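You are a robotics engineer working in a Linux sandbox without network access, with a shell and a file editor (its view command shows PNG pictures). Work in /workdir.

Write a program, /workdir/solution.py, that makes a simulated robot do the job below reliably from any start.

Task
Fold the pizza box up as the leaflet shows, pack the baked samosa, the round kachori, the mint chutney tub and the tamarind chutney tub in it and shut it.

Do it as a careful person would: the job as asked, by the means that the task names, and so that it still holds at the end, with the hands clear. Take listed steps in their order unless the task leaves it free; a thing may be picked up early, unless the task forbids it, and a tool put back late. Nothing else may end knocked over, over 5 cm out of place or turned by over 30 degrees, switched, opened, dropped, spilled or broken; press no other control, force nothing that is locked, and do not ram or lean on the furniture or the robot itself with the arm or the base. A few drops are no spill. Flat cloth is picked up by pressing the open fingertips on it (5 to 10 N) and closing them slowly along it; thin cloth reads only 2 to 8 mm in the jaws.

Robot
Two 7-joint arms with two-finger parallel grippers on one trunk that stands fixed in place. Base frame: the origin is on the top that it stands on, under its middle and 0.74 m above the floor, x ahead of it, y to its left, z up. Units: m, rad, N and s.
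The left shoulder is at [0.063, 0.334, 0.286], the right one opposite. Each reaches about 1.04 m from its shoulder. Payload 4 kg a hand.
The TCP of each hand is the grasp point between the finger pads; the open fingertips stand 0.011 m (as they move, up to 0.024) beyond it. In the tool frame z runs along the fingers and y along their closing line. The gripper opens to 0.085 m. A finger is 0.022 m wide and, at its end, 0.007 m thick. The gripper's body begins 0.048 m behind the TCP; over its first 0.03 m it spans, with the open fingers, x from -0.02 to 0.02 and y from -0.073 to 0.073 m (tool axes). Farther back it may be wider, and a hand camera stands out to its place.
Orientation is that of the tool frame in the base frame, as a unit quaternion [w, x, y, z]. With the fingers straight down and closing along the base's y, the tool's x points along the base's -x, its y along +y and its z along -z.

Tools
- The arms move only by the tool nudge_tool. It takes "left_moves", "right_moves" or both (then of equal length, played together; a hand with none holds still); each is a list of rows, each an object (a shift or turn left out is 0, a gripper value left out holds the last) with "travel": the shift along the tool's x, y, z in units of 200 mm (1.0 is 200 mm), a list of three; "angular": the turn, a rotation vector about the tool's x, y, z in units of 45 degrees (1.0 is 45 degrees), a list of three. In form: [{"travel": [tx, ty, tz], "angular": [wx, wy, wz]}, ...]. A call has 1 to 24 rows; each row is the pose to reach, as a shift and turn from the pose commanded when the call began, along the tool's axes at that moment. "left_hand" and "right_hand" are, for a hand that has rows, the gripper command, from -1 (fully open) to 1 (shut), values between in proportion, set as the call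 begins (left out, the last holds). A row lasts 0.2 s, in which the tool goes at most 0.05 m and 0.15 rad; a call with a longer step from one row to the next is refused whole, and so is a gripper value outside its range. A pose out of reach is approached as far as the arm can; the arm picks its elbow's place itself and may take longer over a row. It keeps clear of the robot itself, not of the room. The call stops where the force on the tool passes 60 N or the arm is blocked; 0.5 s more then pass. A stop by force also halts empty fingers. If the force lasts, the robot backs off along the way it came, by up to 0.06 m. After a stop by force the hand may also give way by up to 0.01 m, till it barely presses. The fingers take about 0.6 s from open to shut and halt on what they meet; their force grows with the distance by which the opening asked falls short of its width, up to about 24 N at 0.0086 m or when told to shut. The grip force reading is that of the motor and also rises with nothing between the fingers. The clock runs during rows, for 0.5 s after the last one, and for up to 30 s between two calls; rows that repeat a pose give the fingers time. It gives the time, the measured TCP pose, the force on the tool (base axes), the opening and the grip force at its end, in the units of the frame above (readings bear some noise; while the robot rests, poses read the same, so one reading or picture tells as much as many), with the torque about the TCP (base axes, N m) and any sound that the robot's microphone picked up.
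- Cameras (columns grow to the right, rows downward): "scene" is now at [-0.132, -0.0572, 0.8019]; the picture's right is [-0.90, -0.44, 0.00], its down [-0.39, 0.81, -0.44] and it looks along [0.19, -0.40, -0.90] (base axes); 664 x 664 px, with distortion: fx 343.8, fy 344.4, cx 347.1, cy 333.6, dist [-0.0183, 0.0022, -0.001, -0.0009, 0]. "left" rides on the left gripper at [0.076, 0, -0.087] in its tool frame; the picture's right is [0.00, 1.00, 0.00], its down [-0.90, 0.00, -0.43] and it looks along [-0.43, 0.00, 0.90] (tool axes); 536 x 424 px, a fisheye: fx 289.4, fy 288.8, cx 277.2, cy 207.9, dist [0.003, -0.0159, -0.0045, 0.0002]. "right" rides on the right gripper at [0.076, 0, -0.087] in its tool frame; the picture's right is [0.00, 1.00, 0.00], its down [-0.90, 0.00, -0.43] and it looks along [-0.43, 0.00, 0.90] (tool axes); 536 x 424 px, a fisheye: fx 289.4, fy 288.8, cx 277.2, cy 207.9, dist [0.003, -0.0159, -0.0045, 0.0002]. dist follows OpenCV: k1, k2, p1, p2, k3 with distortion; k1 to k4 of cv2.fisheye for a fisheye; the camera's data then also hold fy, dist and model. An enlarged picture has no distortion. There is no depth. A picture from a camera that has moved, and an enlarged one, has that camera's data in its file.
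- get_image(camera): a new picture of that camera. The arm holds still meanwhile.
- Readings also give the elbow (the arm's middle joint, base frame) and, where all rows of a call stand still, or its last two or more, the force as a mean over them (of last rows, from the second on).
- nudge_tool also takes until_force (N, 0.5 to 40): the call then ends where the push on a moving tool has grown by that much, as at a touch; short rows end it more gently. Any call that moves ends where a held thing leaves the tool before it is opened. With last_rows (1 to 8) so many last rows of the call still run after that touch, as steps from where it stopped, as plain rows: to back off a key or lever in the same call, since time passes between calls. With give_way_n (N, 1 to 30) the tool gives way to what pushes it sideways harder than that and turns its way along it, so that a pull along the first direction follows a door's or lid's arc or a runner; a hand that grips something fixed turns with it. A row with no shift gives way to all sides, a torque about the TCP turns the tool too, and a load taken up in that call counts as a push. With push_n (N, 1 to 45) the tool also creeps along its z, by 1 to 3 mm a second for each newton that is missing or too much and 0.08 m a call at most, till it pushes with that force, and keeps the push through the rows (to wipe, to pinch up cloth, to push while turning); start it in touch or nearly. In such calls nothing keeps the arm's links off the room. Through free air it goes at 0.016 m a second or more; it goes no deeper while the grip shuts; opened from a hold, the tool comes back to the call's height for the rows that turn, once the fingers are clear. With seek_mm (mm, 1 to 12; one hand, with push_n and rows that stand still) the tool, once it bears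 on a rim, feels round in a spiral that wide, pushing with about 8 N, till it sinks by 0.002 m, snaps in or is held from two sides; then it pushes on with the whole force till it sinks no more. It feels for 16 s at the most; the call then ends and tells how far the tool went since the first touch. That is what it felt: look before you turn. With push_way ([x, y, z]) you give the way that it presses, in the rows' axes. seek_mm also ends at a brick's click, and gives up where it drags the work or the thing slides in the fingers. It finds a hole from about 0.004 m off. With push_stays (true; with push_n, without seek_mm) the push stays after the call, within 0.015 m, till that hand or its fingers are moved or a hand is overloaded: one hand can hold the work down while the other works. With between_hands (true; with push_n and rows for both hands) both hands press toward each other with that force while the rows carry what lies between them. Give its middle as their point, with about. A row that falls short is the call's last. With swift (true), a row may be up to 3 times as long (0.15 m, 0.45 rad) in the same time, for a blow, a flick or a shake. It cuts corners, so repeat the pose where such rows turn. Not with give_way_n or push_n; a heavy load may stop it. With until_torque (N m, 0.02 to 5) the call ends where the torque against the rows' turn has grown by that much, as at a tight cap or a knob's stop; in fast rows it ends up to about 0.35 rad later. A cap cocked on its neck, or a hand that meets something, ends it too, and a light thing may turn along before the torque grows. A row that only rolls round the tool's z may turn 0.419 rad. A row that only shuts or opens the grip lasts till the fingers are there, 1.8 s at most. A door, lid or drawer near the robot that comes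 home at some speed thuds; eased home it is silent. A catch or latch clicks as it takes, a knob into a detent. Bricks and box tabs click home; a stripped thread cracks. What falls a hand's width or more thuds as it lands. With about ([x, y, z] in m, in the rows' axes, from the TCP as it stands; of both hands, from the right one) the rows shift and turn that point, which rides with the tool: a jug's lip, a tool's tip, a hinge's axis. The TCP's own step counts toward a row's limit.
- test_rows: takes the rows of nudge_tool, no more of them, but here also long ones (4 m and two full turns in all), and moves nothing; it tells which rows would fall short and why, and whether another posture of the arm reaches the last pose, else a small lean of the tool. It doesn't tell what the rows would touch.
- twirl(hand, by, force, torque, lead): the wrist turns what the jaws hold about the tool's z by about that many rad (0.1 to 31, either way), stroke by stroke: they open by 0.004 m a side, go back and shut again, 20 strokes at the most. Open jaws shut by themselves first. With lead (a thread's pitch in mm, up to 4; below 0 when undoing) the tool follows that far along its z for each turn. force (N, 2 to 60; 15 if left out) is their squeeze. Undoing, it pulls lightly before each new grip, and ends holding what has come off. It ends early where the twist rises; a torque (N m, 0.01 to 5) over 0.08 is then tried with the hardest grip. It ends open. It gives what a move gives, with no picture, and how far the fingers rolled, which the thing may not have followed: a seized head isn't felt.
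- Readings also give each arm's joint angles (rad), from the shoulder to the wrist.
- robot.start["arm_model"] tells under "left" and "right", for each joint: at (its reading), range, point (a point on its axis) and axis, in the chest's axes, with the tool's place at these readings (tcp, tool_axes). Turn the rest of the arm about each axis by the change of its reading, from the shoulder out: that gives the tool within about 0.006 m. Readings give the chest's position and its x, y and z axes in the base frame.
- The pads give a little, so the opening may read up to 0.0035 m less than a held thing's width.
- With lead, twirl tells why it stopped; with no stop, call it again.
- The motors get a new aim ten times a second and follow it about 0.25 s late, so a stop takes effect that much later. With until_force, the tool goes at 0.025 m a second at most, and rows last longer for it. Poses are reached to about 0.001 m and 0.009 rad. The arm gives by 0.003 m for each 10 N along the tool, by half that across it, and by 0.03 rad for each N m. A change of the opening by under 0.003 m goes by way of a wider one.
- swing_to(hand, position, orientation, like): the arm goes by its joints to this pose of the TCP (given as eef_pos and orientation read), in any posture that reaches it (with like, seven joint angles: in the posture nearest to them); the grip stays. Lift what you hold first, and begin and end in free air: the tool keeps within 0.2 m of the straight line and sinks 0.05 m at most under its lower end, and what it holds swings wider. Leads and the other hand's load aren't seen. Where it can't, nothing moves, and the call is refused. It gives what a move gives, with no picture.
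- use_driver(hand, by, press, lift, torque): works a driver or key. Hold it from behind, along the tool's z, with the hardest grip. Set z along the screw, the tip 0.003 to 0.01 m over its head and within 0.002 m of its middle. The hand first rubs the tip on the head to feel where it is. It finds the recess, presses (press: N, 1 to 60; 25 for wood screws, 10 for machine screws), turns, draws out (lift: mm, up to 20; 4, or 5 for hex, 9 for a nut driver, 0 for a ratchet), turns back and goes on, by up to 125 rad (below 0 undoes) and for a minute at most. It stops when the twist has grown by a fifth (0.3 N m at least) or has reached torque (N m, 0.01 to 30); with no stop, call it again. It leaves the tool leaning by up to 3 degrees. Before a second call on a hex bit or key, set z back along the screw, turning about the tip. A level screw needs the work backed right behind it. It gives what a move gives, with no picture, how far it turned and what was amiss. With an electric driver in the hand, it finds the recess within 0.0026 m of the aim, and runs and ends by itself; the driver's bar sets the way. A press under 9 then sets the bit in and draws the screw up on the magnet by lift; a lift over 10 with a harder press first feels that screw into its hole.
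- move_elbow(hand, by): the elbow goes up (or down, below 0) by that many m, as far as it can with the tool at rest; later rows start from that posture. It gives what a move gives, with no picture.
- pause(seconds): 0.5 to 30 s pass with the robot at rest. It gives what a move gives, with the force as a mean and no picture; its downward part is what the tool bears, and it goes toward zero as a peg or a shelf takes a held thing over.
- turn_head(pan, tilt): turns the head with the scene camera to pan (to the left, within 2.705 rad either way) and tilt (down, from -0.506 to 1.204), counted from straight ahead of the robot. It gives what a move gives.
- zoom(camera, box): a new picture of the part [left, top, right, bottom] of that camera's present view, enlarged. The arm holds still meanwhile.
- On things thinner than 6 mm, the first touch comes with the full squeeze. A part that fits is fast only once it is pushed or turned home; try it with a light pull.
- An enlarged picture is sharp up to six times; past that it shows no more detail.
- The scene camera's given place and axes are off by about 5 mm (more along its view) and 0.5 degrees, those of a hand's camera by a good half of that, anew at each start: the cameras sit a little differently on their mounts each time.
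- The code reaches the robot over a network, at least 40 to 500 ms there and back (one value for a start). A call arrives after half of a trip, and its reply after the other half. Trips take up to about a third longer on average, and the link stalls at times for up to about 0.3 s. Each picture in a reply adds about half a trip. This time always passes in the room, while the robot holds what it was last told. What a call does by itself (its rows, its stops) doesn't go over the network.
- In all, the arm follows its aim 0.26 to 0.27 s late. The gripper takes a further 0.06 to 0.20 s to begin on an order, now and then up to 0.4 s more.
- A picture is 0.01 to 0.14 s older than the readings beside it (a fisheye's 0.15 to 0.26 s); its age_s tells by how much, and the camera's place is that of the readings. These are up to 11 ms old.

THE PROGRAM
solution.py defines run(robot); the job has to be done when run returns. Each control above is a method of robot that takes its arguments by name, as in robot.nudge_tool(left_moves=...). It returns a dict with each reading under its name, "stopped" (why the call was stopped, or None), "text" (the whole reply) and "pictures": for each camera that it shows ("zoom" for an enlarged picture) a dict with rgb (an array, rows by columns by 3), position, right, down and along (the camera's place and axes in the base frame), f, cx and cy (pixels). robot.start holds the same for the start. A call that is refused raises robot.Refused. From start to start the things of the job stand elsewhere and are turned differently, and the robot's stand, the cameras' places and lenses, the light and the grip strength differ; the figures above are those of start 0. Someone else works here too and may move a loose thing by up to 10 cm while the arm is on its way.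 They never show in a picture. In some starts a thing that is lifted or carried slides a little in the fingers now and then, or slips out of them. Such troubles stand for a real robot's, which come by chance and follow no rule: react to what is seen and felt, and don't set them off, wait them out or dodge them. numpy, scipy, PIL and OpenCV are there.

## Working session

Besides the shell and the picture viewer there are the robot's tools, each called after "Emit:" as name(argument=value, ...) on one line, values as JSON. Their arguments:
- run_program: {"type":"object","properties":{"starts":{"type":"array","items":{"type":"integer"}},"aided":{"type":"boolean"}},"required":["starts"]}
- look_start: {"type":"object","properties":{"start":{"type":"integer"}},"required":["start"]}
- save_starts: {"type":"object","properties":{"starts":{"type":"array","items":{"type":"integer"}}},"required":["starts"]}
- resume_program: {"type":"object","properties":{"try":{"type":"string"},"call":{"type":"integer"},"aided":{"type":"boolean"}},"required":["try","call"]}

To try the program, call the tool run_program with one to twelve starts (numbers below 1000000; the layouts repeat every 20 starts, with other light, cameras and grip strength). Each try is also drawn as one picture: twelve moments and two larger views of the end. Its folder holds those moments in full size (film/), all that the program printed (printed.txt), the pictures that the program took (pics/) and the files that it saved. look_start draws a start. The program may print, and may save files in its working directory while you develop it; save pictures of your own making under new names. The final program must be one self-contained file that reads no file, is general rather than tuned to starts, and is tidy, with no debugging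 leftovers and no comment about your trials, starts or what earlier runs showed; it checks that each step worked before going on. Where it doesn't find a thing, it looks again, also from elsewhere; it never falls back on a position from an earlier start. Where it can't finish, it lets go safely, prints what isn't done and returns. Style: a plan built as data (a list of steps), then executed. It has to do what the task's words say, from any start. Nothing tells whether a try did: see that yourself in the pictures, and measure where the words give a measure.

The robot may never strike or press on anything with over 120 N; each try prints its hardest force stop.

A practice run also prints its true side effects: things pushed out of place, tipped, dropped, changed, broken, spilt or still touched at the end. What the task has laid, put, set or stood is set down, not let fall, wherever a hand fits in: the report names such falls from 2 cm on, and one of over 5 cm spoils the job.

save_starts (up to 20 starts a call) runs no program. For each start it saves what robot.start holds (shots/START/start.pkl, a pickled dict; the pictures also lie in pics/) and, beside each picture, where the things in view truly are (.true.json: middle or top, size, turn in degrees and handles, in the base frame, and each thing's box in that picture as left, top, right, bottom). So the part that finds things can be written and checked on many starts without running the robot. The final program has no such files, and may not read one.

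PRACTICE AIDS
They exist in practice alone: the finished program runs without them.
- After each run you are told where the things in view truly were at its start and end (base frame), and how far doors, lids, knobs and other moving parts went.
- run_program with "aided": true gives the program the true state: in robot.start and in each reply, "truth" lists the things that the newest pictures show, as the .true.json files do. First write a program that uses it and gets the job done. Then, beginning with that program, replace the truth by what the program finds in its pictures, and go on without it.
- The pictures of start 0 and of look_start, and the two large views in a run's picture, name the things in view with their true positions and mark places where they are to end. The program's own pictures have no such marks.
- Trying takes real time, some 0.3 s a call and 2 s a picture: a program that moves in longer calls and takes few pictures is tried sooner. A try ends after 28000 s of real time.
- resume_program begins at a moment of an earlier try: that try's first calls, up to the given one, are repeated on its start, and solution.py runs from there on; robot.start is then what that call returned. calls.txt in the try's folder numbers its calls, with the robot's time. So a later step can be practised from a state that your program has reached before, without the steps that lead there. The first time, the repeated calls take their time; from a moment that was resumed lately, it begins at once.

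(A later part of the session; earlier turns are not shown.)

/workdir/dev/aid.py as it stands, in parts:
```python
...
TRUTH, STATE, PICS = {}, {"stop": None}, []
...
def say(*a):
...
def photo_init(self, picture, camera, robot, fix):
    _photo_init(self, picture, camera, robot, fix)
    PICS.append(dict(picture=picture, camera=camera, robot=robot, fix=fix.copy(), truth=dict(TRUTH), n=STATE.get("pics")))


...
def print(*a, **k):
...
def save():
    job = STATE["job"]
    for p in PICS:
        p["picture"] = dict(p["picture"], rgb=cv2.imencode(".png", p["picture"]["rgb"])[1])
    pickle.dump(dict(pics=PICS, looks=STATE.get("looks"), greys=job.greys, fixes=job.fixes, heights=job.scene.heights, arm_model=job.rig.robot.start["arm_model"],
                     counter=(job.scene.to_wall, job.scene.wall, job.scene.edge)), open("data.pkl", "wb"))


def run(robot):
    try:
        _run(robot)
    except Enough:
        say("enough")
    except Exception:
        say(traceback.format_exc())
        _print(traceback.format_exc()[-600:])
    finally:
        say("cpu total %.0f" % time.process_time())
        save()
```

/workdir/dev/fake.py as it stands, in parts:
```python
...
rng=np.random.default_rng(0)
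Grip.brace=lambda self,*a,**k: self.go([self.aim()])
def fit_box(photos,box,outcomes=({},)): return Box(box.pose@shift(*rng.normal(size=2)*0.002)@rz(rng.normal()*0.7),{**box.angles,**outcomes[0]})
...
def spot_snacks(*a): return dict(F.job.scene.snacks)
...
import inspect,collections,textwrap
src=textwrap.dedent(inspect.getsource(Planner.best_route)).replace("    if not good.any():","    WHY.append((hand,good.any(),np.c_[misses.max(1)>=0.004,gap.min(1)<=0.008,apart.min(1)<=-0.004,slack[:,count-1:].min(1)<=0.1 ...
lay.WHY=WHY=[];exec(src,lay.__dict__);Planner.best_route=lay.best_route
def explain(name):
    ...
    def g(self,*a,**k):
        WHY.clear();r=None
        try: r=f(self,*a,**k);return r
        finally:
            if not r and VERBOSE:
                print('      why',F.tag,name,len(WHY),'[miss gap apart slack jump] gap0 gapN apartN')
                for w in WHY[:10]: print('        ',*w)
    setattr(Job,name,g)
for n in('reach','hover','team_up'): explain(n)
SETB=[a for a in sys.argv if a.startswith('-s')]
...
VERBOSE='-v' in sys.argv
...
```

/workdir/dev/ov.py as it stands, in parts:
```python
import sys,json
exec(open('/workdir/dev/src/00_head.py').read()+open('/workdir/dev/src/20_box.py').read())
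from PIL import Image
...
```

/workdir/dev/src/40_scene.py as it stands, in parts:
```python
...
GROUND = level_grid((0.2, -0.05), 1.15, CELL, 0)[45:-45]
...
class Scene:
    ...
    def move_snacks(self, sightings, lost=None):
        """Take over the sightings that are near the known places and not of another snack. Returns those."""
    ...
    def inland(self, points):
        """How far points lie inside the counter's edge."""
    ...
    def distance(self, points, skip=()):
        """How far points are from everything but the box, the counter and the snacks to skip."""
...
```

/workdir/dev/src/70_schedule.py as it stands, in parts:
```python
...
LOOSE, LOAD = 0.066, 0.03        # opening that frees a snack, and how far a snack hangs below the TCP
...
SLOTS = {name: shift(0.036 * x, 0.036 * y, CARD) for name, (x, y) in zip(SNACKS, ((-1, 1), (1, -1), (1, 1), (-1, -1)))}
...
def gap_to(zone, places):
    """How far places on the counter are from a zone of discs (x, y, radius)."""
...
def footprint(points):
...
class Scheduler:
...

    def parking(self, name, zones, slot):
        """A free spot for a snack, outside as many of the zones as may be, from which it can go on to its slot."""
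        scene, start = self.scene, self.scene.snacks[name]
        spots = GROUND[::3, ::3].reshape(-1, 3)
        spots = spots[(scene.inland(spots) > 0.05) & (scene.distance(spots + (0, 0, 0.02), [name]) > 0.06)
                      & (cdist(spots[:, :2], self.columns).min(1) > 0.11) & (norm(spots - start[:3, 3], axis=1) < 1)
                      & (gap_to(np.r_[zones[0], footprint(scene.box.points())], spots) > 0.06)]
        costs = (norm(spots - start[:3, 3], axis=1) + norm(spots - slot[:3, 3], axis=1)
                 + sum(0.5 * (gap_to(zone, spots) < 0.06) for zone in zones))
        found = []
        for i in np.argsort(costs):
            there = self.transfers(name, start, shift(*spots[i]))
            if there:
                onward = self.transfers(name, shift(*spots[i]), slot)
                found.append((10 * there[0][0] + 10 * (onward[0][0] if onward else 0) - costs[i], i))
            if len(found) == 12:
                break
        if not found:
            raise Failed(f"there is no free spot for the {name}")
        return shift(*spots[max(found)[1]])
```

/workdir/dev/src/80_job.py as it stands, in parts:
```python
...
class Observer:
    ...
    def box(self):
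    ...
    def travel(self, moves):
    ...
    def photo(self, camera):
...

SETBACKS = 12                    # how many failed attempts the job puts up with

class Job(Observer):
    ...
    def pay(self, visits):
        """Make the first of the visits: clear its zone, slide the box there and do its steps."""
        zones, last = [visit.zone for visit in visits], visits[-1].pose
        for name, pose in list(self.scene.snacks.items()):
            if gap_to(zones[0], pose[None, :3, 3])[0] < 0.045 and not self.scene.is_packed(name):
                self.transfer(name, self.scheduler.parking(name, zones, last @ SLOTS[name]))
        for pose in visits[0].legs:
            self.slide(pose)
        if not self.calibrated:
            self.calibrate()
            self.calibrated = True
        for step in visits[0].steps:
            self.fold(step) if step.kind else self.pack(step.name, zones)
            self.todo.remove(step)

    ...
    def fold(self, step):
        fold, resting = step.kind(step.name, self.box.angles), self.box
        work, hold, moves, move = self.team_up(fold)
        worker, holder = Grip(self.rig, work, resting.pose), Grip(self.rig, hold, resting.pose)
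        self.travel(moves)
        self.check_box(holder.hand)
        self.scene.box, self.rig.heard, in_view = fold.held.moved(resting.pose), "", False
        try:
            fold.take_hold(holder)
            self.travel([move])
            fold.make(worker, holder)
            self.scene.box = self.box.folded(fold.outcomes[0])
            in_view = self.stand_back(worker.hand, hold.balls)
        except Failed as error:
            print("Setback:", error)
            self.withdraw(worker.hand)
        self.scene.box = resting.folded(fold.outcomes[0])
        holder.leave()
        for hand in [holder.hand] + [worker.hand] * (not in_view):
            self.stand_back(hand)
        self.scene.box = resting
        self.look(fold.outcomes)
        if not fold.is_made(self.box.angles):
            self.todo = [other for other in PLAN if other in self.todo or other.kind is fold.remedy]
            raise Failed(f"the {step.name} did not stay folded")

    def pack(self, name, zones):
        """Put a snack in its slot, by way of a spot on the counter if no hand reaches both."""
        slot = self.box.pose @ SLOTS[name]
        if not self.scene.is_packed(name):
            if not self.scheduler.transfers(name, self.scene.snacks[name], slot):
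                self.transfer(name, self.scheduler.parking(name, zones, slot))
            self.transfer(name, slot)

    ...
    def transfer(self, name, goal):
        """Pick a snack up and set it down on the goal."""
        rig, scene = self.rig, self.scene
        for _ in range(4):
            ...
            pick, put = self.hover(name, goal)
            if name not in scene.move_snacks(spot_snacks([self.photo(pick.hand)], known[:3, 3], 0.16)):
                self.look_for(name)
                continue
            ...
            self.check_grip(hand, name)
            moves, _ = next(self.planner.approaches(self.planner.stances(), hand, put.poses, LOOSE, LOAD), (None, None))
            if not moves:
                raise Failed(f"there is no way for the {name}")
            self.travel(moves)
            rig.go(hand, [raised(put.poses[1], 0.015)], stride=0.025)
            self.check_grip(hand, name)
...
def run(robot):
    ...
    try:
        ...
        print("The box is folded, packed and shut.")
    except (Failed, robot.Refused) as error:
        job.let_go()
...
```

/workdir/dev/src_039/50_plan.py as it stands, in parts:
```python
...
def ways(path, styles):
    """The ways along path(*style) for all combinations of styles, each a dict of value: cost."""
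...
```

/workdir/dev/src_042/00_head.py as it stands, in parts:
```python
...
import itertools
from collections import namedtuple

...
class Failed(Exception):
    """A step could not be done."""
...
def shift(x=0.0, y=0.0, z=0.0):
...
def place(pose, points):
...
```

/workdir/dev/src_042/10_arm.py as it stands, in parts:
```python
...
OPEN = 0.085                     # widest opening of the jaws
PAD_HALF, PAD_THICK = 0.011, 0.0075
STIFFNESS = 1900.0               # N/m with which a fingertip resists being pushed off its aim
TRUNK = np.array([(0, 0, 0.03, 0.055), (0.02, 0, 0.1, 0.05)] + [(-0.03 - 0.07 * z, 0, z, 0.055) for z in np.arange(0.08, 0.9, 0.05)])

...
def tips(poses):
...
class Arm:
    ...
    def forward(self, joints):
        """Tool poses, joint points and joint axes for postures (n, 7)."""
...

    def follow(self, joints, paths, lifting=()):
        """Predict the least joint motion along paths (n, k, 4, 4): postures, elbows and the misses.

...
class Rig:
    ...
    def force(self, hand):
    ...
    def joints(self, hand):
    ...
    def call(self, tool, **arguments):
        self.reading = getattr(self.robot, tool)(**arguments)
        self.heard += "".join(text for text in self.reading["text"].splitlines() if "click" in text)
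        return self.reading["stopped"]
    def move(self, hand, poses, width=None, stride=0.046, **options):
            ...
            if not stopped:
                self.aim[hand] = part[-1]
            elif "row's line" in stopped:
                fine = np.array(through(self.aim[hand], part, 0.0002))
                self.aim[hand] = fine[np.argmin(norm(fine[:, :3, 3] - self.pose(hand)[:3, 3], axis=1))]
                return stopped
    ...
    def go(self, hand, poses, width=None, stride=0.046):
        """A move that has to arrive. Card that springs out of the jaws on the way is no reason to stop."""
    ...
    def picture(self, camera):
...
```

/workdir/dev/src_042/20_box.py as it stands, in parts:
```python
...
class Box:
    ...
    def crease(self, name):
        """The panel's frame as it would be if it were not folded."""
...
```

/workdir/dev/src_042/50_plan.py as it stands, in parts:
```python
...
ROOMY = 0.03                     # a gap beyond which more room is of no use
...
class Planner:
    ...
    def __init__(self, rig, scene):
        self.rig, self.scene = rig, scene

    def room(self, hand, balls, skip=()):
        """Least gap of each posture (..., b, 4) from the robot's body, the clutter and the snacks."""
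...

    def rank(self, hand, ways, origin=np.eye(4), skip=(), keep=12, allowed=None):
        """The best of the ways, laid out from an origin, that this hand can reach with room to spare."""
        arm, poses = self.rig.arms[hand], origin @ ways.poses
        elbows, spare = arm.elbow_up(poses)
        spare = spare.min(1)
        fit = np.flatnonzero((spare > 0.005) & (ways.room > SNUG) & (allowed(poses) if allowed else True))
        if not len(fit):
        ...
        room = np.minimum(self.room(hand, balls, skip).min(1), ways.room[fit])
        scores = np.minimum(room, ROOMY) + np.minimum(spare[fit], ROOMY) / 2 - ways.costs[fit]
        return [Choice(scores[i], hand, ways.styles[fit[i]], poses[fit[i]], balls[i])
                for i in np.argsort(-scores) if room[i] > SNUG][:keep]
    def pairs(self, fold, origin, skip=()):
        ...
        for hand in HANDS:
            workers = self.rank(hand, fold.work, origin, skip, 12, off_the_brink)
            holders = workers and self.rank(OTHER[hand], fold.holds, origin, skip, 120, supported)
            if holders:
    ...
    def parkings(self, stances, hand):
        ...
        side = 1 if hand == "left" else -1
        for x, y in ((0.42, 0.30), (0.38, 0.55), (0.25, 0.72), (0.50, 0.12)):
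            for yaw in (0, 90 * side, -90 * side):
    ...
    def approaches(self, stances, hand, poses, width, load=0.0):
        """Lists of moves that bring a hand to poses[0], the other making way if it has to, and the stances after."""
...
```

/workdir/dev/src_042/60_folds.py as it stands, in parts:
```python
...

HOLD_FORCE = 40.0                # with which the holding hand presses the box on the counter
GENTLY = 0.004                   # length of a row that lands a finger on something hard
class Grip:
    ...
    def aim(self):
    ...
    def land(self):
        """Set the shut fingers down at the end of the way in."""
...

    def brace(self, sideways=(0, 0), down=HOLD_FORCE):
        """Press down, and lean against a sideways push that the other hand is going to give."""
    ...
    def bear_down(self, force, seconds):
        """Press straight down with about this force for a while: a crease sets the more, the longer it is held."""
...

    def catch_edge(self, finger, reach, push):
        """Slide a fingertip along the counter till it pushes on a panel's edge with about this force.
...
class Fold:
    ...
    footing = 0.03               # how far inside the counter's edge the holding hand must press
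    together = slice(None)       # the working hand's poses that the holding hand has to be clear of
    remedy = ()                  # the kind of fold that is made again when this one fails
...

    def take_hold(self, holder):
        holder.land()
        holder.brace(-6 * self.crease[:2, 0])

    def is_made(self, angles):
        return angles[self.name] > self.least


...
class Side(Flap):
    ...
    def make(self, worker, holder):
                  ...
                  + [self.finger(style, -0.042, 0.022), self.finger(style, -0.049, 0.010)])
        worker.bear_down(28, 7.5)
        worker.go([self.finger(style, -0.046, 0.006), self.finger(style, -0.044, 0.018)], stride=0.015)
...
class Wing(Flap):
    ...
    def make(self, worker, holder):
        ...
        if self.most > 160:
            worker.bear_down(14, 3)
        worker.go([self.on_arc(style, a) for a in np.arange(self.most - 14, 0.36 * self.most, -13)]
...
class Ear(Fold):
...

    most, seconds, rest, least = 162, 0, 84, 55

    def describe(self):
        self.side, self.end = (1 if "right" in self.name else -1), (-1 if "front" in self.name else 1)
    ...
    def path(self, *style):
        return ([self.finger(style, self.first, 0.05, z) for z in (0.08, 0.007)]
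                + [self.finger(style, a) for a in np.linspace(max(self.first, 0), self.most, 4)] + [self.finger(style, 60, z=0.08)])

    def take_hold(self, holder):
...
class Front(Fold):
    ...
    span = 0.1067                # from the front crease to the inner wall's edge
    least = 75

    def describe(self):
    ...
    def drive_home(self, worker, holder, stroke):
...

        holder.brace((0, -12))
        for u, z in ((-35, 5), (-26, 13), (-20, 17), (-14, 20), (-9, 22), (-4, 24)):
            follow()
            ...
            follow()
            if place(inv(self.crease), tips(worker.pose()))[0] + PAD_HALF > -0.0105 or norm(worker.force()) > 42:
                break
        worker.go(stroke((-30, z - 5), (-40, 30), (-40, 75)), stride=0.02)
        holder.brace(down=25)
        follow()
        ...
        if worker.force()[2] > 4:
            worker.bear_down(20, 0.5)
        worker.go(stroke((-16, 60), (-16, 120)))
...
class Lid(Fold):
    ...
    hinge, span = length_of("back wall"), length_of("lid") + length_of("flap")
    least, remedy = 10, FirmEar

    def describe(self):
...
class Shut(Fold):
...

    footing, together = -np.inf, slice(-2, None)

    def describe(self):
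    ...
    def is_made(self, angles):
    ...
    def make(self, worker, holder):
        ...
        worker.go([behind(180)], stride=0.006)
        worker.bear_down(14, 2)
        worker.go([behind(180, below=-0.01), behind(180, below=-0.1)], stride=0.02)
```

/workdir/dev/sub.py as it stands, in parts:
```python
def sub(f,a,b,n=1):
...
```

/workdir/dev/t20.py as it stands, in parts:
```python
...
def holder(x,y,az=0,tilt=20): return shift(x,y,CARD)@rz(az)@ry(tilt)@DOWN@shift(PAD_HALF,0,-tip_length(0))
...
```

```bash
cd /workdir/runs; grep -n -i "meet\|refus" 040_start*/story.txt 040_start*/log.txt | cut -c1-260 | head; echo; grep -n -B6 -A3 "its limit" 040_start119/log.txt | cut -c1-200 | head -50
```

```text
040_start118/log.txt:117:       left hand out of reach, approached as far as the arm can: row 20 (row 20: the arm would meet the other arm; short by 0.005 m and 0.035 rad)

159-284.3 rt2.0 nudge_ l n1  tip [29.  -5.7  9.1] F [ 6.7  4.2 40.3] O [-0.2 -0.1  0.5] w 0.0 10.5 q [ 0.7   1.01 -0.39  1.56 -0.83  0.29  1.76] 
160-285.2 rt2.0 nudge_ l n1  tip [29.  -5.7  9.3] F [ 3.7 -0.1 37.3] O [0.1 1.1 0.3] w 0.0 9.3 q [ 0.69  1.01 -0.4   1.56 -0.83  0.27  1.78] 
161-288.7 rt8.0 nudge_ r n14  tip [-109.6   12.3  167. ] F [ 0.3  0.7 -0.2] O [ 3.2 -1.5 37.4] w 0.0001 15.7 q [ 0.03  0.05  0.64  2.31 -0.17  1.08 -0.27] 
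162-291.9 rt7.0 nudge_ r n13  tip [-163.4    6.3   86.8] F [ 0.8 -0.9 -0.2] O [ 4.3 -1.7 36.8] w 0.0001 15.8 q [-0.03  0.49  0.91  2.36 -0.39  0.94 -1.1 ] 
163-293.6 rt3.7 move_e r n0 0.032891252816616416 tip [-163.1    6.2   86.4] F [-0.6 -0.3 -0.4] O [ 3.4 -2.2 37. ] w 0.0001 15.3 q [-0.33  0.4   0.49  2.35 -0.22  0.87 -1.36] 
164-295.7 rt4.2 nudge_ r n7  tip [-161.2    6.7    4.1] F [0.6 0.7 0.1] O [ 3.9 -0.9 36.9] w 0.0001 15.1 q [-0.44  0.66  0.35  2.4  -0.42  0.57 -1.18] 
165:297.5 rt4.9 nudge_ r n5  tip [-152.     6.7    2.5] F [0.9 0.4 0.1] O [0.9 0.4 2.6] w 0.0001 15.0 q [-0.39  0.67  0.35  2.4  -0.43  0.58 -1.23] stopped in row 5 (left hand): the force on the tool 
166:       stops so far: 1, the hardest at 60 N / stopped in row 5 (left hand): the force on the tool passed its limit at 60 N (the readings are from after the stop); the commanded pose is now the mea
167:## [298s] STOP nudge_tool right stopped in row 5 (left hand): the force on the tool passed its limit at 60 N (the readings
168:## [298s] Setback: the right hand did not arrive: stopped in row 5 (left hand): the force on the tool passed its limit at 60 N (the readings are from after the stop); the commanded pose is now the
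169-299.2 rt3.3 nudge_ r n5  tip [-154.9    7.4  119.7] F [ 0.4 -0.6  0.6] O [0.4 0.9 3.7] w 0.0001 15.3 q [-0.23  0.3   0.55  2.31 -0.17  1.   -1.46] 
170-       stops so far: 1, the hardest at 60 N
171-301.4 rt3.9 nudge_ l n7  tip [34.5 -7.  82.9] F [ 0.2 -0.4 -0.4] O [-0.4 -0.5  0.1] w 0.0 16.0 q [ 0.8   0.85 -0.21  1.5  -0.76  0.52  1.55] 
--
219-345.2 rt8.7 nudge_ r n11  tip [-163.3   10.5   82.7] F [ 0.7 -0.3  0.2] O [ 3.8  3.8 39.3] w 0.0001 15.5 q [-0.47  0.45  0.43  2.25 -0.19  0.91 -1.32] 
220-       stops so far: 1, the hardest at 60 N
221-346.2 rt2.0 move_e r n0 0.014746604325769233 tip [-163.3   10.5   83. ] F [ 0.4  0.2 -0.6] O [ 4.4  4.1 39.4] w 0.0001 15.1 q [-0.47  0.45  0.43  2.25 -0.19  0.91 -1.32] 
222-       stops so far: 1, the hardest at 60 N
223-348.2 rt4.8 nudge_ r n7  tip [-160.9    6.9    1.8] F [-1.1 -0.2  0.1] O [ 4.   4.5 39.8] w 0.0001 15.0 q [-0.54  0.69  0.34  2.28 -0.33  0.65 -1.2 ] 
224-       stops so far: 1, the hardest at 60 N
225:350.1 rt5.9 nudge_ r n5  tip [-151.9    6.8    1.8] F [ 0.5 -0.5  1.1] O [0.2 0.6 2.3] w 0.0001 15.1 q [-0.5   0.69  0.33  2.28 -0.32  0.65 -1.27] stopped in row 5 (left hand): the force on the to
226:       stops so far: 2, the hardest at 60 N / stopped in row 5 (left hand): the force on the tool passed its limit at 60 N (the readings are from after the stop); the commanded pose is now the mea
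227:## [350s] STOP nudge_tool right stopped in row 5 (left hand): the force on the tool passed its limit at 60 N (the readings
228:## [350s] Setback: the right hand did not arrive: stopped in row 5 (left hand): the force on the tool passed its limit at 60 N (the readings are from after the stop); the commanded pose is now the
229-351.7 rt4.6 nudge_ r n5  tip [-152.     6.4  118.8] F [-0.8 -0.2  0.4] O [-0.4 -0.   4.1] w 0.0001 15.2 q [-0.38  0.36  0.46  2.19 -0.15  1.04 -1.42] 
230-       stops so far: 2, the hardest at 60 N
231-353.6 rt4.7 nudge_ l n6  tip [31.6 -4.  82.5] F [-0.1 -0.2 -0.2] O [-0.8 -0.4  0.2] w 0.0 16.2 q [ 0.87  0.92 -0.15  1.32 -0.7   0.6   1.44] 
```

```bash
cd /workdir/dev; cat > /tmp/ed.py <<'EOF'
from sub import sub
sub('10_arm.py','''TRUNK = np.array''','''MOST_STRAIN = 0.031              # an arm that is pushed much farther off its aim counts as blocked
TRUNK = np.array''')
sub('10_arm.py','''    def follow(self, joints, paths, lifting=()):''','''    def give(self, joints):
        """How far the fingertips yield to a force on them in this posture, as a matrix in m/N."""
        pose, points, axes = self.forward(joints[None])
        levers = np.cross(axes[0], tips(pose) - points[0])
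        return 0.001 * levers.T @ levers + 0.0003 * np.eye(3)

    def follow(self, joints, paths, lifting=()):''')
sub('10_arm.py','''        self.reading = getattr(self.robot, tool)(**arguments)
''','''        """Use one of the robot's tools; returns why it stopped early, or None."""
        try:
            self.reading = getattr(self.robot, tool)(**arguments)
        except self.robot.Refused as refusal:
            return f"refused ({refusal})"
''')
sub('10_arm.py','''                self.aim[hand] = part[-1]
''','''                self.aim[hand] = part[-1]
            elif stopped.startswith("refused"):
                return stopped
''')
a=open('src/60_folds.py').read()
old=a[a.index('    def brace(self'):a.index('    def catch_edge')]
sub('60_folds.py',old,'''    def strain(self):
        return (self.pose() - self.aim())[:3, 3]

    def press(self, force, sideways=(0, 0), seconds=0):
        """Press down with this force, or as hard as the arm can, while leaning against a sideways push.

        A crease sets the more, the longer it is pressed.
        """
        turn = self.origin[:3, :3]
        give = turn.T @ self.rig.arms[self.hand].give(self.rig.joints(self.hand)) @ turn
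        for _ in range(4):
            wanted = self.strain() + give @ ((*sideways, force) - self.force())
            step = self.strain() - wanted * min(1, MOST_STRAIN / norm(wanted))
            if norm(step) < 0.0025:
                break
            self.way_out.insert(0, self.aim())
            self.go([shift(*step * min(1, 0.016 / norm(step))) @ self.aim()], stride=0.008)
        if seconds:
            self.rig.call("pause", seconds=seconds)

''')
sub('60_folds.py','HOLD_FORCE = 40.0 ','HOLD_FORCE = 33.0 ')
sub('60_folds.py','''        holder.land()
        holder.brace(-6 * self.crease[:2, 0])
''','''        holder.land()

    def tighten(self, holder):
        if self.push:
            holder.press(HOLD_FORCE, -self.push * self.crease[:2, 0])
''')
sub('60_folds.py','''    together = slice(None) ''','''    push = 6                     # with which the holding hand leans against the working one; 0 if a light hold will do
    ranges = 0.98, 0.94          # how far from their shoulders the working and the holding hand are strong enough
    together = slice(None) ''')
sub('60_folds.py','worker.bear_down(28, 7.5)','worker.press(28, seconds=7.5)')
sub('60_folds.py','worker.bear_down(14, 3)','worker.press(14, seconds=3)')
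sub('60_folds.py','worker.bear_down(20, 0.5)','worker.press(20, seconds=0.5)')
sub('60_folds.py','worker.bear_down(14, 2)','worker.press(14, seconds=2)')
sub('60_folds.py','''    def take_hold(self, holder):
        holder.land()
        holder.brace()

''','')
sub('60_folds.py','''    most, seconds, rest, least = 162, 0, 84, 55
''','''    most, seconds, rest, least = 162, 0, 84, 55
    push, ranges = 0, (np.inf, np.inf)
''')
sub('60_folds.py','np.linspace(max(self.first, 0), self.most, 4)]','np.linspace(max(self.first, -25), self.most, 6)]')
sub('60_folds.py','''    least = 75
''','''    least, ranges = 75, (0.9, 0.85)
''')
sub('60_folds.py','holder.brace((0, -12))','holder.press(HOLD_FORCE + 4, (0, -12))')
sub('60_folds.py','holder.brace(down=25)','holder.press(25)')
sub('60_folds.py','''((-35, 5), (-26, 13), (-20, 17), (-14, 20), (-9, 22), (-4, 24)):''','''((-35, 5), (-26, 13), (-20, 17), (-14, 20), (-9, 22), (-4, 24), (1, 26), (6, 28), (11, 30)):''')
sub('60_folds.py','''            if place(inv(self.crease), tips(worker.pose()))[0] + PAD_HALF > -0.0105 or norm(worker.force()) > 42:
''','''            home = place(inv(self.crease), tips(worker.pose()))[0] + PAD_HALF > -0.0105
            if home or norm(worker.force()) > 42 or norm(worker.strain()) > MOST_STRAIN - 0.002:
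''')
sub('60_folds.py','''    least, remedy = 10, FirmEar
''','''    least, remedy, ranges = 10, FirmEar, (np.inf, 0.94)
''')
sub('60_folds.py','''    footing, together = -np.inf, slice(-2, None)
''','''    footing, together, push, ranges = -np.inf, slice(-2, None), 0, (np.inf, np.inf)
''')
sub('80_job.py','''            self.travel([move])
            fold.make''','''            self.travel([move])
            fold.tighten(holder)
            fold.make''')
# ranges and other styles after a failure
sub('50_plan.py','''        self.rig, self.scene = rig, scene

    def room''','''        self.rig, self.scene, self.failed = rig, scene, Counter()

    def room''')
sub('00_head.py','import namedtuple','import Counter, namedtuple')
sub('50_plan.py','''keep=12, allowed=None):
        """The best of the ways, laid out from an origin, that this hand can reach with room to spare."""''','''keep=12, allowed=None, within=np.inf):
        """The best of the ways, laid out from an origin, that this hand can reach with room to spare.

        Ways that have failed before count for less.
        """''')
sub('50_plan.py','''        spare = spare.min(1)
''','''        spare = np.minimum(spare, (within - norm((tips(poses) - arm.shoulder)[..., :2], axis=-1)) / 4).min(1)
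''')
sub('50_plan.py','''        scores = np.minimum(room, ROOMY) + np.minimum(spare[fit], ROOMY) / 2 - ways.costs[fit]
''','''        costs = ways.costs[fit] + [0.012 * self.failed[hand, ways.styles[i]] for i in fit]
        scores = np.minimum(room, ROOMY) + np.minimum(spare[fit], ROOMY) / 2 - costs
''')
sub('50_plan.py','12, off_the_brink)','12, off_the_brink, fold.ranges[0])')
sub('50_plan.py','120, supported)','120, supported, fold.ranges[1])')
sub('50_plan.py','(0.25, 0.72), (0.50, 0.12)):','(0.25, 0.72), (0.50, 0.12), (0.08, 0.82)):')
sub('80_job.py','''        if not fold.is_made(self.box.angles):
''','''        if not fold.is_made(self.box.angles):
            self.planner.failed.update((choice.hand, choice.style) for choice in (work, hold))
''')
sub('80_job.py','SETBACKS = 12 ','SETBACKS = 20 ')
sub('80_job.py','except (Failed, robot.Refused) as error:','except (Failed, robot.Refused) as error:')
# parking
a=open('src/70_schedule.py').read()
old=a[a.index('    def parking(self'):]
sub('70_schedule.py',old,'''    def free_spots(self, name, zones, slot):
        """Spots to put a snack aside on, the best first: outside as many zones as may be, and within reach of its slot."""
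        scene, start = self.scene, self.scene.snacks[name]
        spots = GROUND[::3, ::3].reshape(-1, 3)
        spots = spots[(scene.inland(spots) > 0.05) & (scene.distance(spots + (0, 0, 0.02), [name]) > 0.06)
                      & (cdist(spots[:, :2], self.columns).min(1) > 0.11) & (spots[:, 0] > 0.03)
                      & (norm(spots - start[:3, 3], axis=1) < 1.3)
                      & (gap_to(np.r_[zones[0], footprint(scene.box.points())], spots) > 0.06)]
        costs = (norm(spots - start[:3, 3], axis=1) + norm(spots - slot[:3, 3], axis=1)
                 + sum(0.5 * (gap_to(zone, spots) < 0.06) for zone in zones))
        found, relays = [], 0
        for i in np.argsort(costs):
            there = all(norm(spots[i] - spots[j]) > 0.05 for _, j in found) and self.transfers(name, start, shift(*spots[i]))
            if there:
                onward = self.transfers(name, shift(*spots[i]), slot)
                found.append((10 * there[0][0] + (10 * onward[0][0] if onward else -2) - costs[i], i))
                relays += bool(onward)
            if relays == 8 or len(found) == 30:
                break
        return [shift(*spots[i]) for _, i in sorted(found, reverse=True)]
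''')
sub('80_job.py','self.transfer(name, self.scheduler.parking(name, zones, last @ SLOTS[name]))','self.put_aside(name, zones, last @ SLOTS[name])')
a=open('src/80_job.py').read()
old=a[a.index('            if not self.scheduler.transfers(name, self.scene.snacks[name], slot):'):a.index('            if name not in scene.move_snacks(spot_snacks([self.photo(pick.hand)]')]
sub('80_job.py',old,'''            if not self.plan_transfer(name, slot):
                self.put_aside(name, zones, slot)
            self.transfer(name, slot)

    def put_aside(self, name, zones, slot):
        spot = next((spot for spot in self.scheduler.free_spots(name, zones, slot)[:6] if self.plan_transfer(name, spot)), None)
        if spot is None:
            raise Failed(f"there is no free spot for the {name}")
        self.transfer(name, spot)

    def plan_transfer(self, name, goal):
        """The pick and the put for taking a snack to the goal, and the moves that lead to each; or None."""
        planner, transfers = self.planner, self.scheduler.transfers(name, self.scene.snacks[name], goal)
        for hand in dict.fromkeys(pick.hand for _, pick, _ in transfers):
            for _, pick, put in [transfer for transfer in transfers if transfer[1].hand == hand][:40:8]:
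                for fetch, stances in itertools.islice(planner.approaches(planner.stances(), hand, pick.poses, OPEN), 2):
                    for carry, _ in planner.approaches(stances, hand, put.poses, LOOSE, LOAD):
                        return pick, put, fetch, carry
        return None

    def transfer(self, name, goal):
        """Pick a snack up and set it down on the goal."""
        rig, scene = self.rig, self.scene
        for _ in range(4):
            known, planned = scene.snacks[name], self.plan_transfer(name, goal)
            if not planned:
                raise Failed(f"no hand can move the {name}")
            pick, put, fetch, carry = planned
            self.travel(fetch)
''')
sub('80_job.py','''            moves, _ = next(self.planner.approaches(self.planner.stances(), hand, put.poses, LOOSE, LOAD), (None, None))
            if not moves:
                raise Failed(f"there is no way for the {name}")
            self.travel(moves)
''','''            self.travel(next(self.planner.approaches(self.planner.stances(), hand, put.poses, LOOSE, LOAD), [carry])[0])
''')
EOF
PYTHONPATH=. python3 /tmp/ed.py; python3 - <<'EOF'
s=open('/workdir/dev/fake.py').read()
s=s.replace("Grip.brace=lambda","Grip.press=lambda").replace("('reach','hover','team_up')","('reach','plan_transfer','team_up')")
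open('/workdir/dev/fake.py','w').write(s)
s=open('/workdir/dev/aid.py').read()
s=s.replace('PICS.append(dict(picture=picture,','PICS.append(dict(picture=dict(picture, rgb=cv2.imencode(".png", picture["rgb"])[1]),')
s=s.replace('''    for p in PICS:
        p["picture"] = dict(p["picture"], rgb=cv2.imencode(".png", p["picture"]["rgb"])[1])
''','')
s=s.replace('''say("cpu total %.0f" % time.process_time())''','''say("cpu total %.0f" % time.process_time(), "MB", __import__("resource").getrusage(0).ru_maxrss // 1024)''')
open('/workdir/dev/aid.py','w').write(s)
EOF
export OMP_NUM_THREADS=1; (timeout 500 python3 fake.py -s3 5 14 > /tmp/f1.txt 2>&1 &); timeout 500 python3 fake.py -s3 1 2 11 19 > /tmp/f2.txt 2>&1; cat /tmp/f1.txt /tmp/f2.txt | cut -c1-200
```

```text
start 5
Setback: no hand can move the mint chutney tub
The box is folded, packed and shut.
   time 979 calls 348 lifts 42 pics 88 cpu 76
start 14
Setback: no hand can slide the box
Setback: no hand can slide the box
Setback: no hand can slide the box
Setback: no hand can slide the box
Stopped: no hand can slide the box. Not done: fold the left side, fold the right side, fold the left front ear, fold the right front ear, fold the left back ear, fold the right back ear, fold the fron
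     ! ('survey/stand_back left', 'far in ') -1.114
     ! ('survey/stand_back right', 'far in ') -0.547
   time 159 calls 64 lifts 6 pics 22 cpu 152
start 1
Setback: the hands have no room to fold the flap
Setback: no hand can move the mint chutney tub
Setback: no hand can move the mint chutney tub
Setback: no hand can move the mint chutney tub
Stopped: no hand can move the mint chutney tub. Not done: pack the mint chutney tub, pack the tamarind chutney tub, fold the lid
     ! ('survey/fold right wing/stand_back left', 'far in run') -0.427
     ! ('survey/transfer round kachori', 'room left clutter 0 ball 6 in pack>transfer') -0.001
   time 821 calls 294 lifts 32 pics 81 cpu 105
start 2
Setback: the hands have no room to fold the left side
Setback: the hands have no room to fold the left side
Setback: the hands have no room to fold the left side
The box is folded, packed and shut.
   time 818 calls 296 lifts 35 pics 84 cpu 218
start 11
Setback: the hands have no room to fold the right back ear
Setback: the hands have no room to fold the right wing
The box is folded, packed and shut.
     ! ('survey/fold right side', 'room left clutter 0 ball 29 in land>go') -0.032
     ! ('survey/fold right side', 'room left clutter 0 ball 29 in tighten>go') -0.032
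     ! ('survey/fold right side', 'room left clutter 0 ball 29 in pay>fold') -0.02
     ! ('survey/fold right wing', 'room left clutter 0 ball 29 in land>go') -0.04
     ! ('survey/fold right wing', 'room left clutter 0 ball 29 in tighten>go') -0.04
     ! ('survey/fold right wing/stand_back right', 'far in run') -0.273
     ! ('survey/fold right wing', 'room left clutter 0 ball 29 in pay>fold') -0.037
   time 1062 calls 384 lifts 37 pics 98 cpu 146
start 19
```

```bash
cd /workdir/dev; export OMP_NUM_THREADS=1; (timeout 200 python3 fake.py -v -s0 14 2 > /tmp/f1.txt 2>&1 &); timeout 200 python3 fake.py -v -s1 1 > /tmp/f2.txt 2>&1; cat /tmp/f1.txt /tmp/f2.txt | cut -c1-170
```

```text
start 14
  survey 8 photos 35
   survey/transfer tamarind chutney tub 19 s cpu 0.6 [0.159 0.412 0.   ]
   survey/transfer mint chutney tub 23 s cpu 0.8 [ 0.037 -0.51   0.   ]
   survey/transfer baked samosa 40 s cpu 5.0 [ 0.028 -0.6    0.   ]
      why survey/slide  reach 114 [miss gap apart slack jump] gap0 gapN apartN
         right False [1.  0.  0.  1.  0.5] 0.03 0.03 0.039 [ 0.25 -0.72  0.34] [ 0.159 -0.774  0.109]
         right False [1.  0.  0.  1.  0.5] 0.03 0.03 0.039 [ 0.25 -0.72  0.34] [ 0.159 -0.774  0.109]
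         left False [0.8 0.  0.  1.  0. ] 0.03 0.03 0.557 [ 0.07  -0.12   0.117] [0.42 0.3  0.34]
         left False [0.8 0.3 0.  1.  0. ] 0.03 0.03 0.556 [ 0.07  -0.12   0.117] [0.42 0.3  0.34]
         left True [0.6 0.  0.  0.5 0. ] 0.03 0.03 0.555 [ 0.07  -0.12   0.117] [0.42 0.3  0.34]
         right False [1.  0.  0.  1.  0.5] 0.03 0.03 0.562 [ 0.25 -0.72  0.34] [ 0.159 -0.774  0.109]
         right False [1.  0.  0.  1.  0.5] 0.03 0.03 0.562 [ 0.25 -0.72  0.34] [ 0.159 -0.774  0.109]
         left True [0.6 0.  0.  0.5 0. ] 0.03 0.03 0.581 [ 0.07  -0.12   0.117] [0.38 0.55 0.34]
         right False [1.  0.  0.  1.  0.5] 0.03 0.03 0.566 [ 0.25 -0.72  0.34] [ 0.159 -0.774  0.109]
         right False [1.  0.  0.  1.  0.5] 0.03 0.03 0.566 [ 0.25 -0.72  0.34] [ 0.159 -0.774  0.109]
   survey/slide  0 s cpu 14.3 
Setback: no hand can slide the box
Stopped: no hand can slide the box. Not done: fold the left side, fold the right side, fold the left front ear, fold the right front ear, fold the left back ear, fold the
   time 118 calls 46 lifts 5 pics 14 cpu 43
start 2
start 1
  survey 8 photos 39
   survey/calibrate  26 s cpu 1.0 
   survey/fold left side 34 s cpu 1.3 
   survey/fold right side 37 s cpu 1.2 
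   survey/fold left front ear 28 s cpu 1.4 
   survey/fold left back ear 25 s cpu 1.2 
   survey/fold right back ear 32 s cpu 1.3 
   survey/slide  18 s cpu 0.7 
   survey/fold right front ear 39 s cpu 1.6 
   survey/transfer tamarind chutney tub 18 s cpu 0.6 [ 0.151 -0.563  0.   ]
   survey/slide  22 s cpu 0.8 
   survey/fold front wall 44 s cpu 1.3 
   survey/fold left back ear 34 s cpu 1.4 
   survey/fold right back ear 36 s cpu 1.3 
   survey/fold back wall 49 s cpu 1.7 
   survey/fold left wing 47 s cpu 1.6 
   survey/fold right wing 51 s cpu 45.9 
   survey/slide  15 s cpu 0.6 
      why survey/fold flap team_up 0 [miss gap apart slack jump] gap0 gapN apartN
   survey/fold flap 0 s cpu 0.1 
Setback: the hands have no room to fold the flap
   survey/fold flap 57 s cpu 2.5 
   survey/transfer baked samosa 32 s cpu 0.9 [-0.036  0.036  0.003]
   survey/transfer round kachori 38 s cpu 2.6 [ 0.036 -0.036  0.003]
      why survey plan_transfer 0 [miss gap apart slack jump] gap0 gapN apartN
   survey/transfer mint chutney tub 28 s cpu 4.2 [-0.189  0.151  0.   ]
      why survey/transfer mint chutney tub plan_transfer 0 [miss gap apart slack jump] gap0 gapN apartN
   survey/transfer mint chutney tub 0 s cpu 0.0 [0.036 0.036 0.003]
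Setback: no hand can move the mint chutney tub
Stopped: no hand can move the mint chutney tub. Not done: pack the mint chutney tub, pack the tamarind chutney tub, fold the lid
     ! ('survey/fold right wing/stand_back left', 'far in run') -0.427
     ! ('survey/transfer round kachori', 'room left clutter 0 ball 6 in pack>transfer') -0.001
   time 755 calls 260 lifts 31 pics 70 cpu 93
```

```bash
cd /workdir/dev; python3 - <<'EOF'
s=open('/workdir/dev/fake.py').read()
s=s.replace("stances[hand].pose[:3,3],goal[:3,3]))","stances[hand].pose[:3,3].round(2),goal[:3,3].round(2),stances[hand].joints.round(1),joints[np.argmin(misses.max(1)),count-1].round(1)))")
s=s.replace("if not r and VERBOSE:","if (not r or len(WHY)>30) and VERBOSE:").replace("for w in WHY[:10]: print('        ',*w)","for w in [w for w in WHY if not w[1]][:60:10]: print('        ',*w,flush=True)")
open('/workdir/dev/fake.py','w').write(s)
EOF
export OMP_NUM_THREADS=1; (timeout 170 python3 -u fake.py -v -s0 14 2 > /tmp/f1.txt 2>&1 &); timeout 170 python3 -u fake.py -v -s1 1 > /tmp/f2.txt 2>&1; sleep 30; cat /tmp/f1.txt /tmp/f2.txt | grep -v "^   survey" | cut -c1-220
```

```text
start 14
  survey 8 photos 35
      why survey/slide  reach 114 [miss gap apart slack jump] gap0 gapN apartN
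         right False [1.  0.  0.  1.  0.5] 0.03 0.03 0.039 [ 0.25 -0.72  0.34] [ 0.16 -0.77  0.11] [ 1.8 -0.3  3.   1.4  0.1  1.4 -2. ] [ 1.9 -0.6  3.1  1.7  0.4  0.9  1.1]
         right False [1.  0.  0.  1.  0.5] 0.03 0.03 0.497 [ 0.25 -0.72  0.34] [ 0.16 -0.77  0.11] [ 1.8 -0.3  3.   1.4  0.1  1.4 -2. ] [ 1.9 -0.6  3.1  1.7  0.4  0.9  1.1]
         right False [1.  0.  0.  1.  0.2] 0.03 0.03 0.564 [ 0.25 -0.72  0.34] [ 0.16 -0.78  0.11] [ 1.8 -0.3  3.   1.4  0.1  1.4 -2. ] [ 1.8 -0.6  3.1  1.9  0.5  0.7  1.5]
         left False [0.8 0.  0.  1.  0. ] 0.03 0.03 0.557 [ 0.07 -0.12  0.12] [0.42 0.3  0.34] [ 1.4  0.8  0.   1.3 -0.3  1.4 -0.4] [ 0.   0.1 -0.1  1.6  0.   1.4  3. ]
         right False [0.6 0.  0.  1.  0. ] 0.03 0.03 0.591 [ 0.25 -0.72  0.34] [ 0.17 -0.77  0.11] [ 1.8 -0.3  3.   1.4  0.1  1.4 -2. ] [ 1.6 -0.7  3.1  1.7 -0.2  1.   2.3]
         right False [1.  0.  0.  1.  0.5] 0.03 0.03 0.575 [ 0.25 -0.72  0.34] [ 0.16 -0.78  0.11] [ 1.8 -0.3  3.   1.4  0.1  1.4 -2. ] [ 1.8 -0.6  3.1  1.9  0.5  0.7 -1.6]
Setback: no hand can slide the box
Stopped: no hand can slide the box. Not done: fold the left side, fold the right side, fold the left front ear, fold the right front ear, fold the left back ear, fold the right back ear, fold the front wall, fold the lef
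   time 118 calls 46 lifts 5 pics 14 cpu 44
start 2
  survey 8 photos 37
      why survey/fold left side team_up 336 [miss gap apart slack jump] gap0 gapN apartN
         left False [0.5 0.6 0.  0.5 0. ] 0.03 0.03 0.03 [0.42 0.3  0.34] [ 0.26 -0.32  0.1 ] [ 0.6  0.1  0.7  1.6 -0.1  1.4  1.6] [ 1.9  0.9  0.7  1.7  0.2  0.1 -1.1]
         right False [1.  0.  0.  1.  0.5] 0.03 0.03 0.246 [ 0.24 -0.43  0.29] [ 0.5  -0.12  0.34] [-0.9 -0.3 -0.1  2.2 -0.2  1.2 -2.4] [ 0.9  0.5  0.7  1.2 -0.3  1.5 -3.1]
         left False [0.5 0.6 0.  0.5 0. ] 0.03 0.03 0.039 [0.42 0.3  0.34] [ 0.26 -0.32  0.1 ] [ 0.6  0.1  0.7  1.6 -0.1  1.4  1.6] [ 1.9  0.9  0.7  1.7  0.2  0.1 -1.1]
         left False [0.5 0.5 0.  0.5 0. ] 0.03 0.03 0.061 [0.42 0.3  0.34] [ 0.26 -0.32  0.1 ] [ 0.6  0.1  0.7  1.6 -0.1  1.4  1.6] [ 1.9  0.9  0.7  1.7  0.2  0.1 -1.1]
         left False [0.5 0.5 0.  0.5 0. ] 0.03 0.03 0.051 [0.42 0.3  0.34] [ 0.26 -0.32  0.1 ] [ 0.6  0.1  0.7  1.6 -0.1  1.4  1.6] [ 1.9  0.9  0.7  1.7  0.2  0.1 -1.1]
         right False [1.  0.5 0.  0.8 0.5] 0.03 0.03 0.415 [ 0.24 -0.43  0.29] [ 0.42 -0.3   0.34] [-0.9 -0.3 -0.1  2.2 -0.2  1.2 -2.4] [ 0.7  0.1  0.7  1.6 -0.1  1.4 -3.1]
Setback: the hands have no room to fold the left side
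Stopped: the hands have no room to fold the left side. Not done: fold the left side, fold the right side, fold the left front ear, fold the right front ear, fold the left back ear, fold the right back ear, fold the front
   time 108 calls 37 lifts 7 pics 17 cpu 64
start 1
  survey 8 photos 39
      why survey/fold right wing team_up 293 [miss gap apart slack jump] gap0 gapN apartN
         left False [0.5 1.  1.  0.5 0. ] 0.022 -0.018 -0.022 [ 0.38 -0.21  0.2 ] [ 0.31 -0.31  0.14] [ 0.8  0.7  0.2  1.6 -1.2  1.   0.5] [ 1.5  0.8  0.1  1.3  0.7  0.8 -1.6]
         right False [0.5 1.  1.  0.5 0. ] 0.03 -0.012 -0.016 [ 0.3  -0.28  0.3 ] [ 0.5  -0.12  0.34] [0.7 0.1 0.1 1.9 0.4 1.4 2.1] [ 0.5  0.4  0.1  1.2 -0.   1.5  2.7]
         right False [1. 0. 0. 1. 0.] 0.03 0.03 0.072 [ 0.3  -0.28  0.3 ] [ 0.42 -0.3   0.34] [0.7 0.1 0.1 1.9 0.4 1.4 2.1] [ 0.8  0.1  0.8  1.6 -0.1  1.4 -3.1]
         right False [0.5 1.  1.  0.5 0.5] 0.03 -0.019 -0.023 [ 0.3  -0.28  0.3 ] [ 0.5  -0.12  0.34] [0.7 0.1 0.1 1.9 0.4 1.4 2.1] [ 0.5  0.4  0.1  1.2 -0.   1.5  1.2]
         left False [0.5 1.  1.  0.5 0. ] 0.03 -0.014 -0.018 [ 0.38 -0.21  0.2 ] [ 0.33 -0.31  0.14] [ 0.8  0.7  0.2  1.6 -1.2  1.   0.5] [ 1.5  0.9  0.1  1.4  1.   0.8 -1.9]
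         right False [0.5 1.  1.  0.5 0. ] 0.03 -0.019 -0.023 [ 0.3  -0.28  0.3 ] [ 0.5  -0.12  0.34] [0.7 0.1 0.1 1.9 0.4 1.4 2.1] [ 0.5  0.4  0.1  1.2 -0.1  1.5 -2. ]
      why survey/fold flap team_up 0 [miss gap apart slack jump] gap0 gapN apartN
Setback: the hands have no room to fold the flap
      why survey plan_transfer 0 [miss gap apart slack jump] gap0 gapN apartN
      why survey plan_transfer 32 [miss gap apart slack jump] gap0 gapN apartN
         left False [0.7 1.  0.8 0.5 0.1] 0.03 0.021 0.017 [ 0.29 -0.49  0.12] [ 0.12 -0.2   0.12] [ 1.3  1.2  0.1  0.6 -0.1  0.8  0.1] [ 1.5  0.7  0.1  1.5 -0.   1.  -2.2]
         right False [0.5 1.  0.9 0.5 0. ] 0.03 0.004 0.0 [ 0.42 -0.3   0.34] [ 0.5  -0.12  0.34] [-0.1  0.1 -0.2  1.6  0.   1.4  1.5] [ 0.4  0.4 -0.   1.2  0.   1.5  2.7]
         right False [0.5 0.2 0.  1.  0. ] 0.03 0.02 0.016 [ 0.42 -0.3   0.34] [ 0.42 -0.3   0.34] [-0.1  0.1 -0.2  1.6  0.   1.4  1.5] [-0.2  0.1 -0.3  1.6  0.   1.4  3. ]
      why survey/transfer mint chutney tub plan_transfer 32 [miss gap apart slack jump] gap0 gapN apartN
         left False [0.7 1.  0.8 0.5 0.1] 0.03 0.021 0.017 [ 0.29 -0.49  0.12] [ 0.12 -0.2   0.12] [ 1.3  1.2  0.1  0.6 -0.1  0.8  0.1] [ 1.5  0.7  0.1  1.5 -0.   1.  -2.2]
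         right False [0.5 1.  0.9 0.5 0. ] 0.03 0.004 0.0 [ 0.42 -0.3   0.34] [ 0.5  -0.12  0.34] [-0.1  0.1 -0.2  1.6  0.   1.4  1.5] [ 0.4  0.4 -0.   1.2  0.   1.5  2.7]
         right False [0.5 0.2 0.  1.  0. ] 0.03 0.02 0.016 [ 0.42 -0.3   0.34] [ 0.42 -0.3   0.34] [-0.1  0.1 -0.2  1.6  0.   1.4  1.5] [-0.2  0.1 -0.3  1.6  0.   1.4  3. ]
      why survey/transfer mint chutney tub plan_transfer 0 [miss gap apart slack jump] gap0 gapN apartN
Setback: no hand can move the mint chutney tub
Stopped: no hand can move the mint chutney tub. Not done: pack the mint chutney tub, pack the tamarind chutney tub, fold the lid
     ! ('survey/fold right wing/stand_back left', 'far in run') -0.427
     ! ('survey/transfer round kachori', 'room left clutter 0 ball 6 in pack>transfer') -0.001
   time 755 calls 260 lifts 31 pics 70 cpu 94
```

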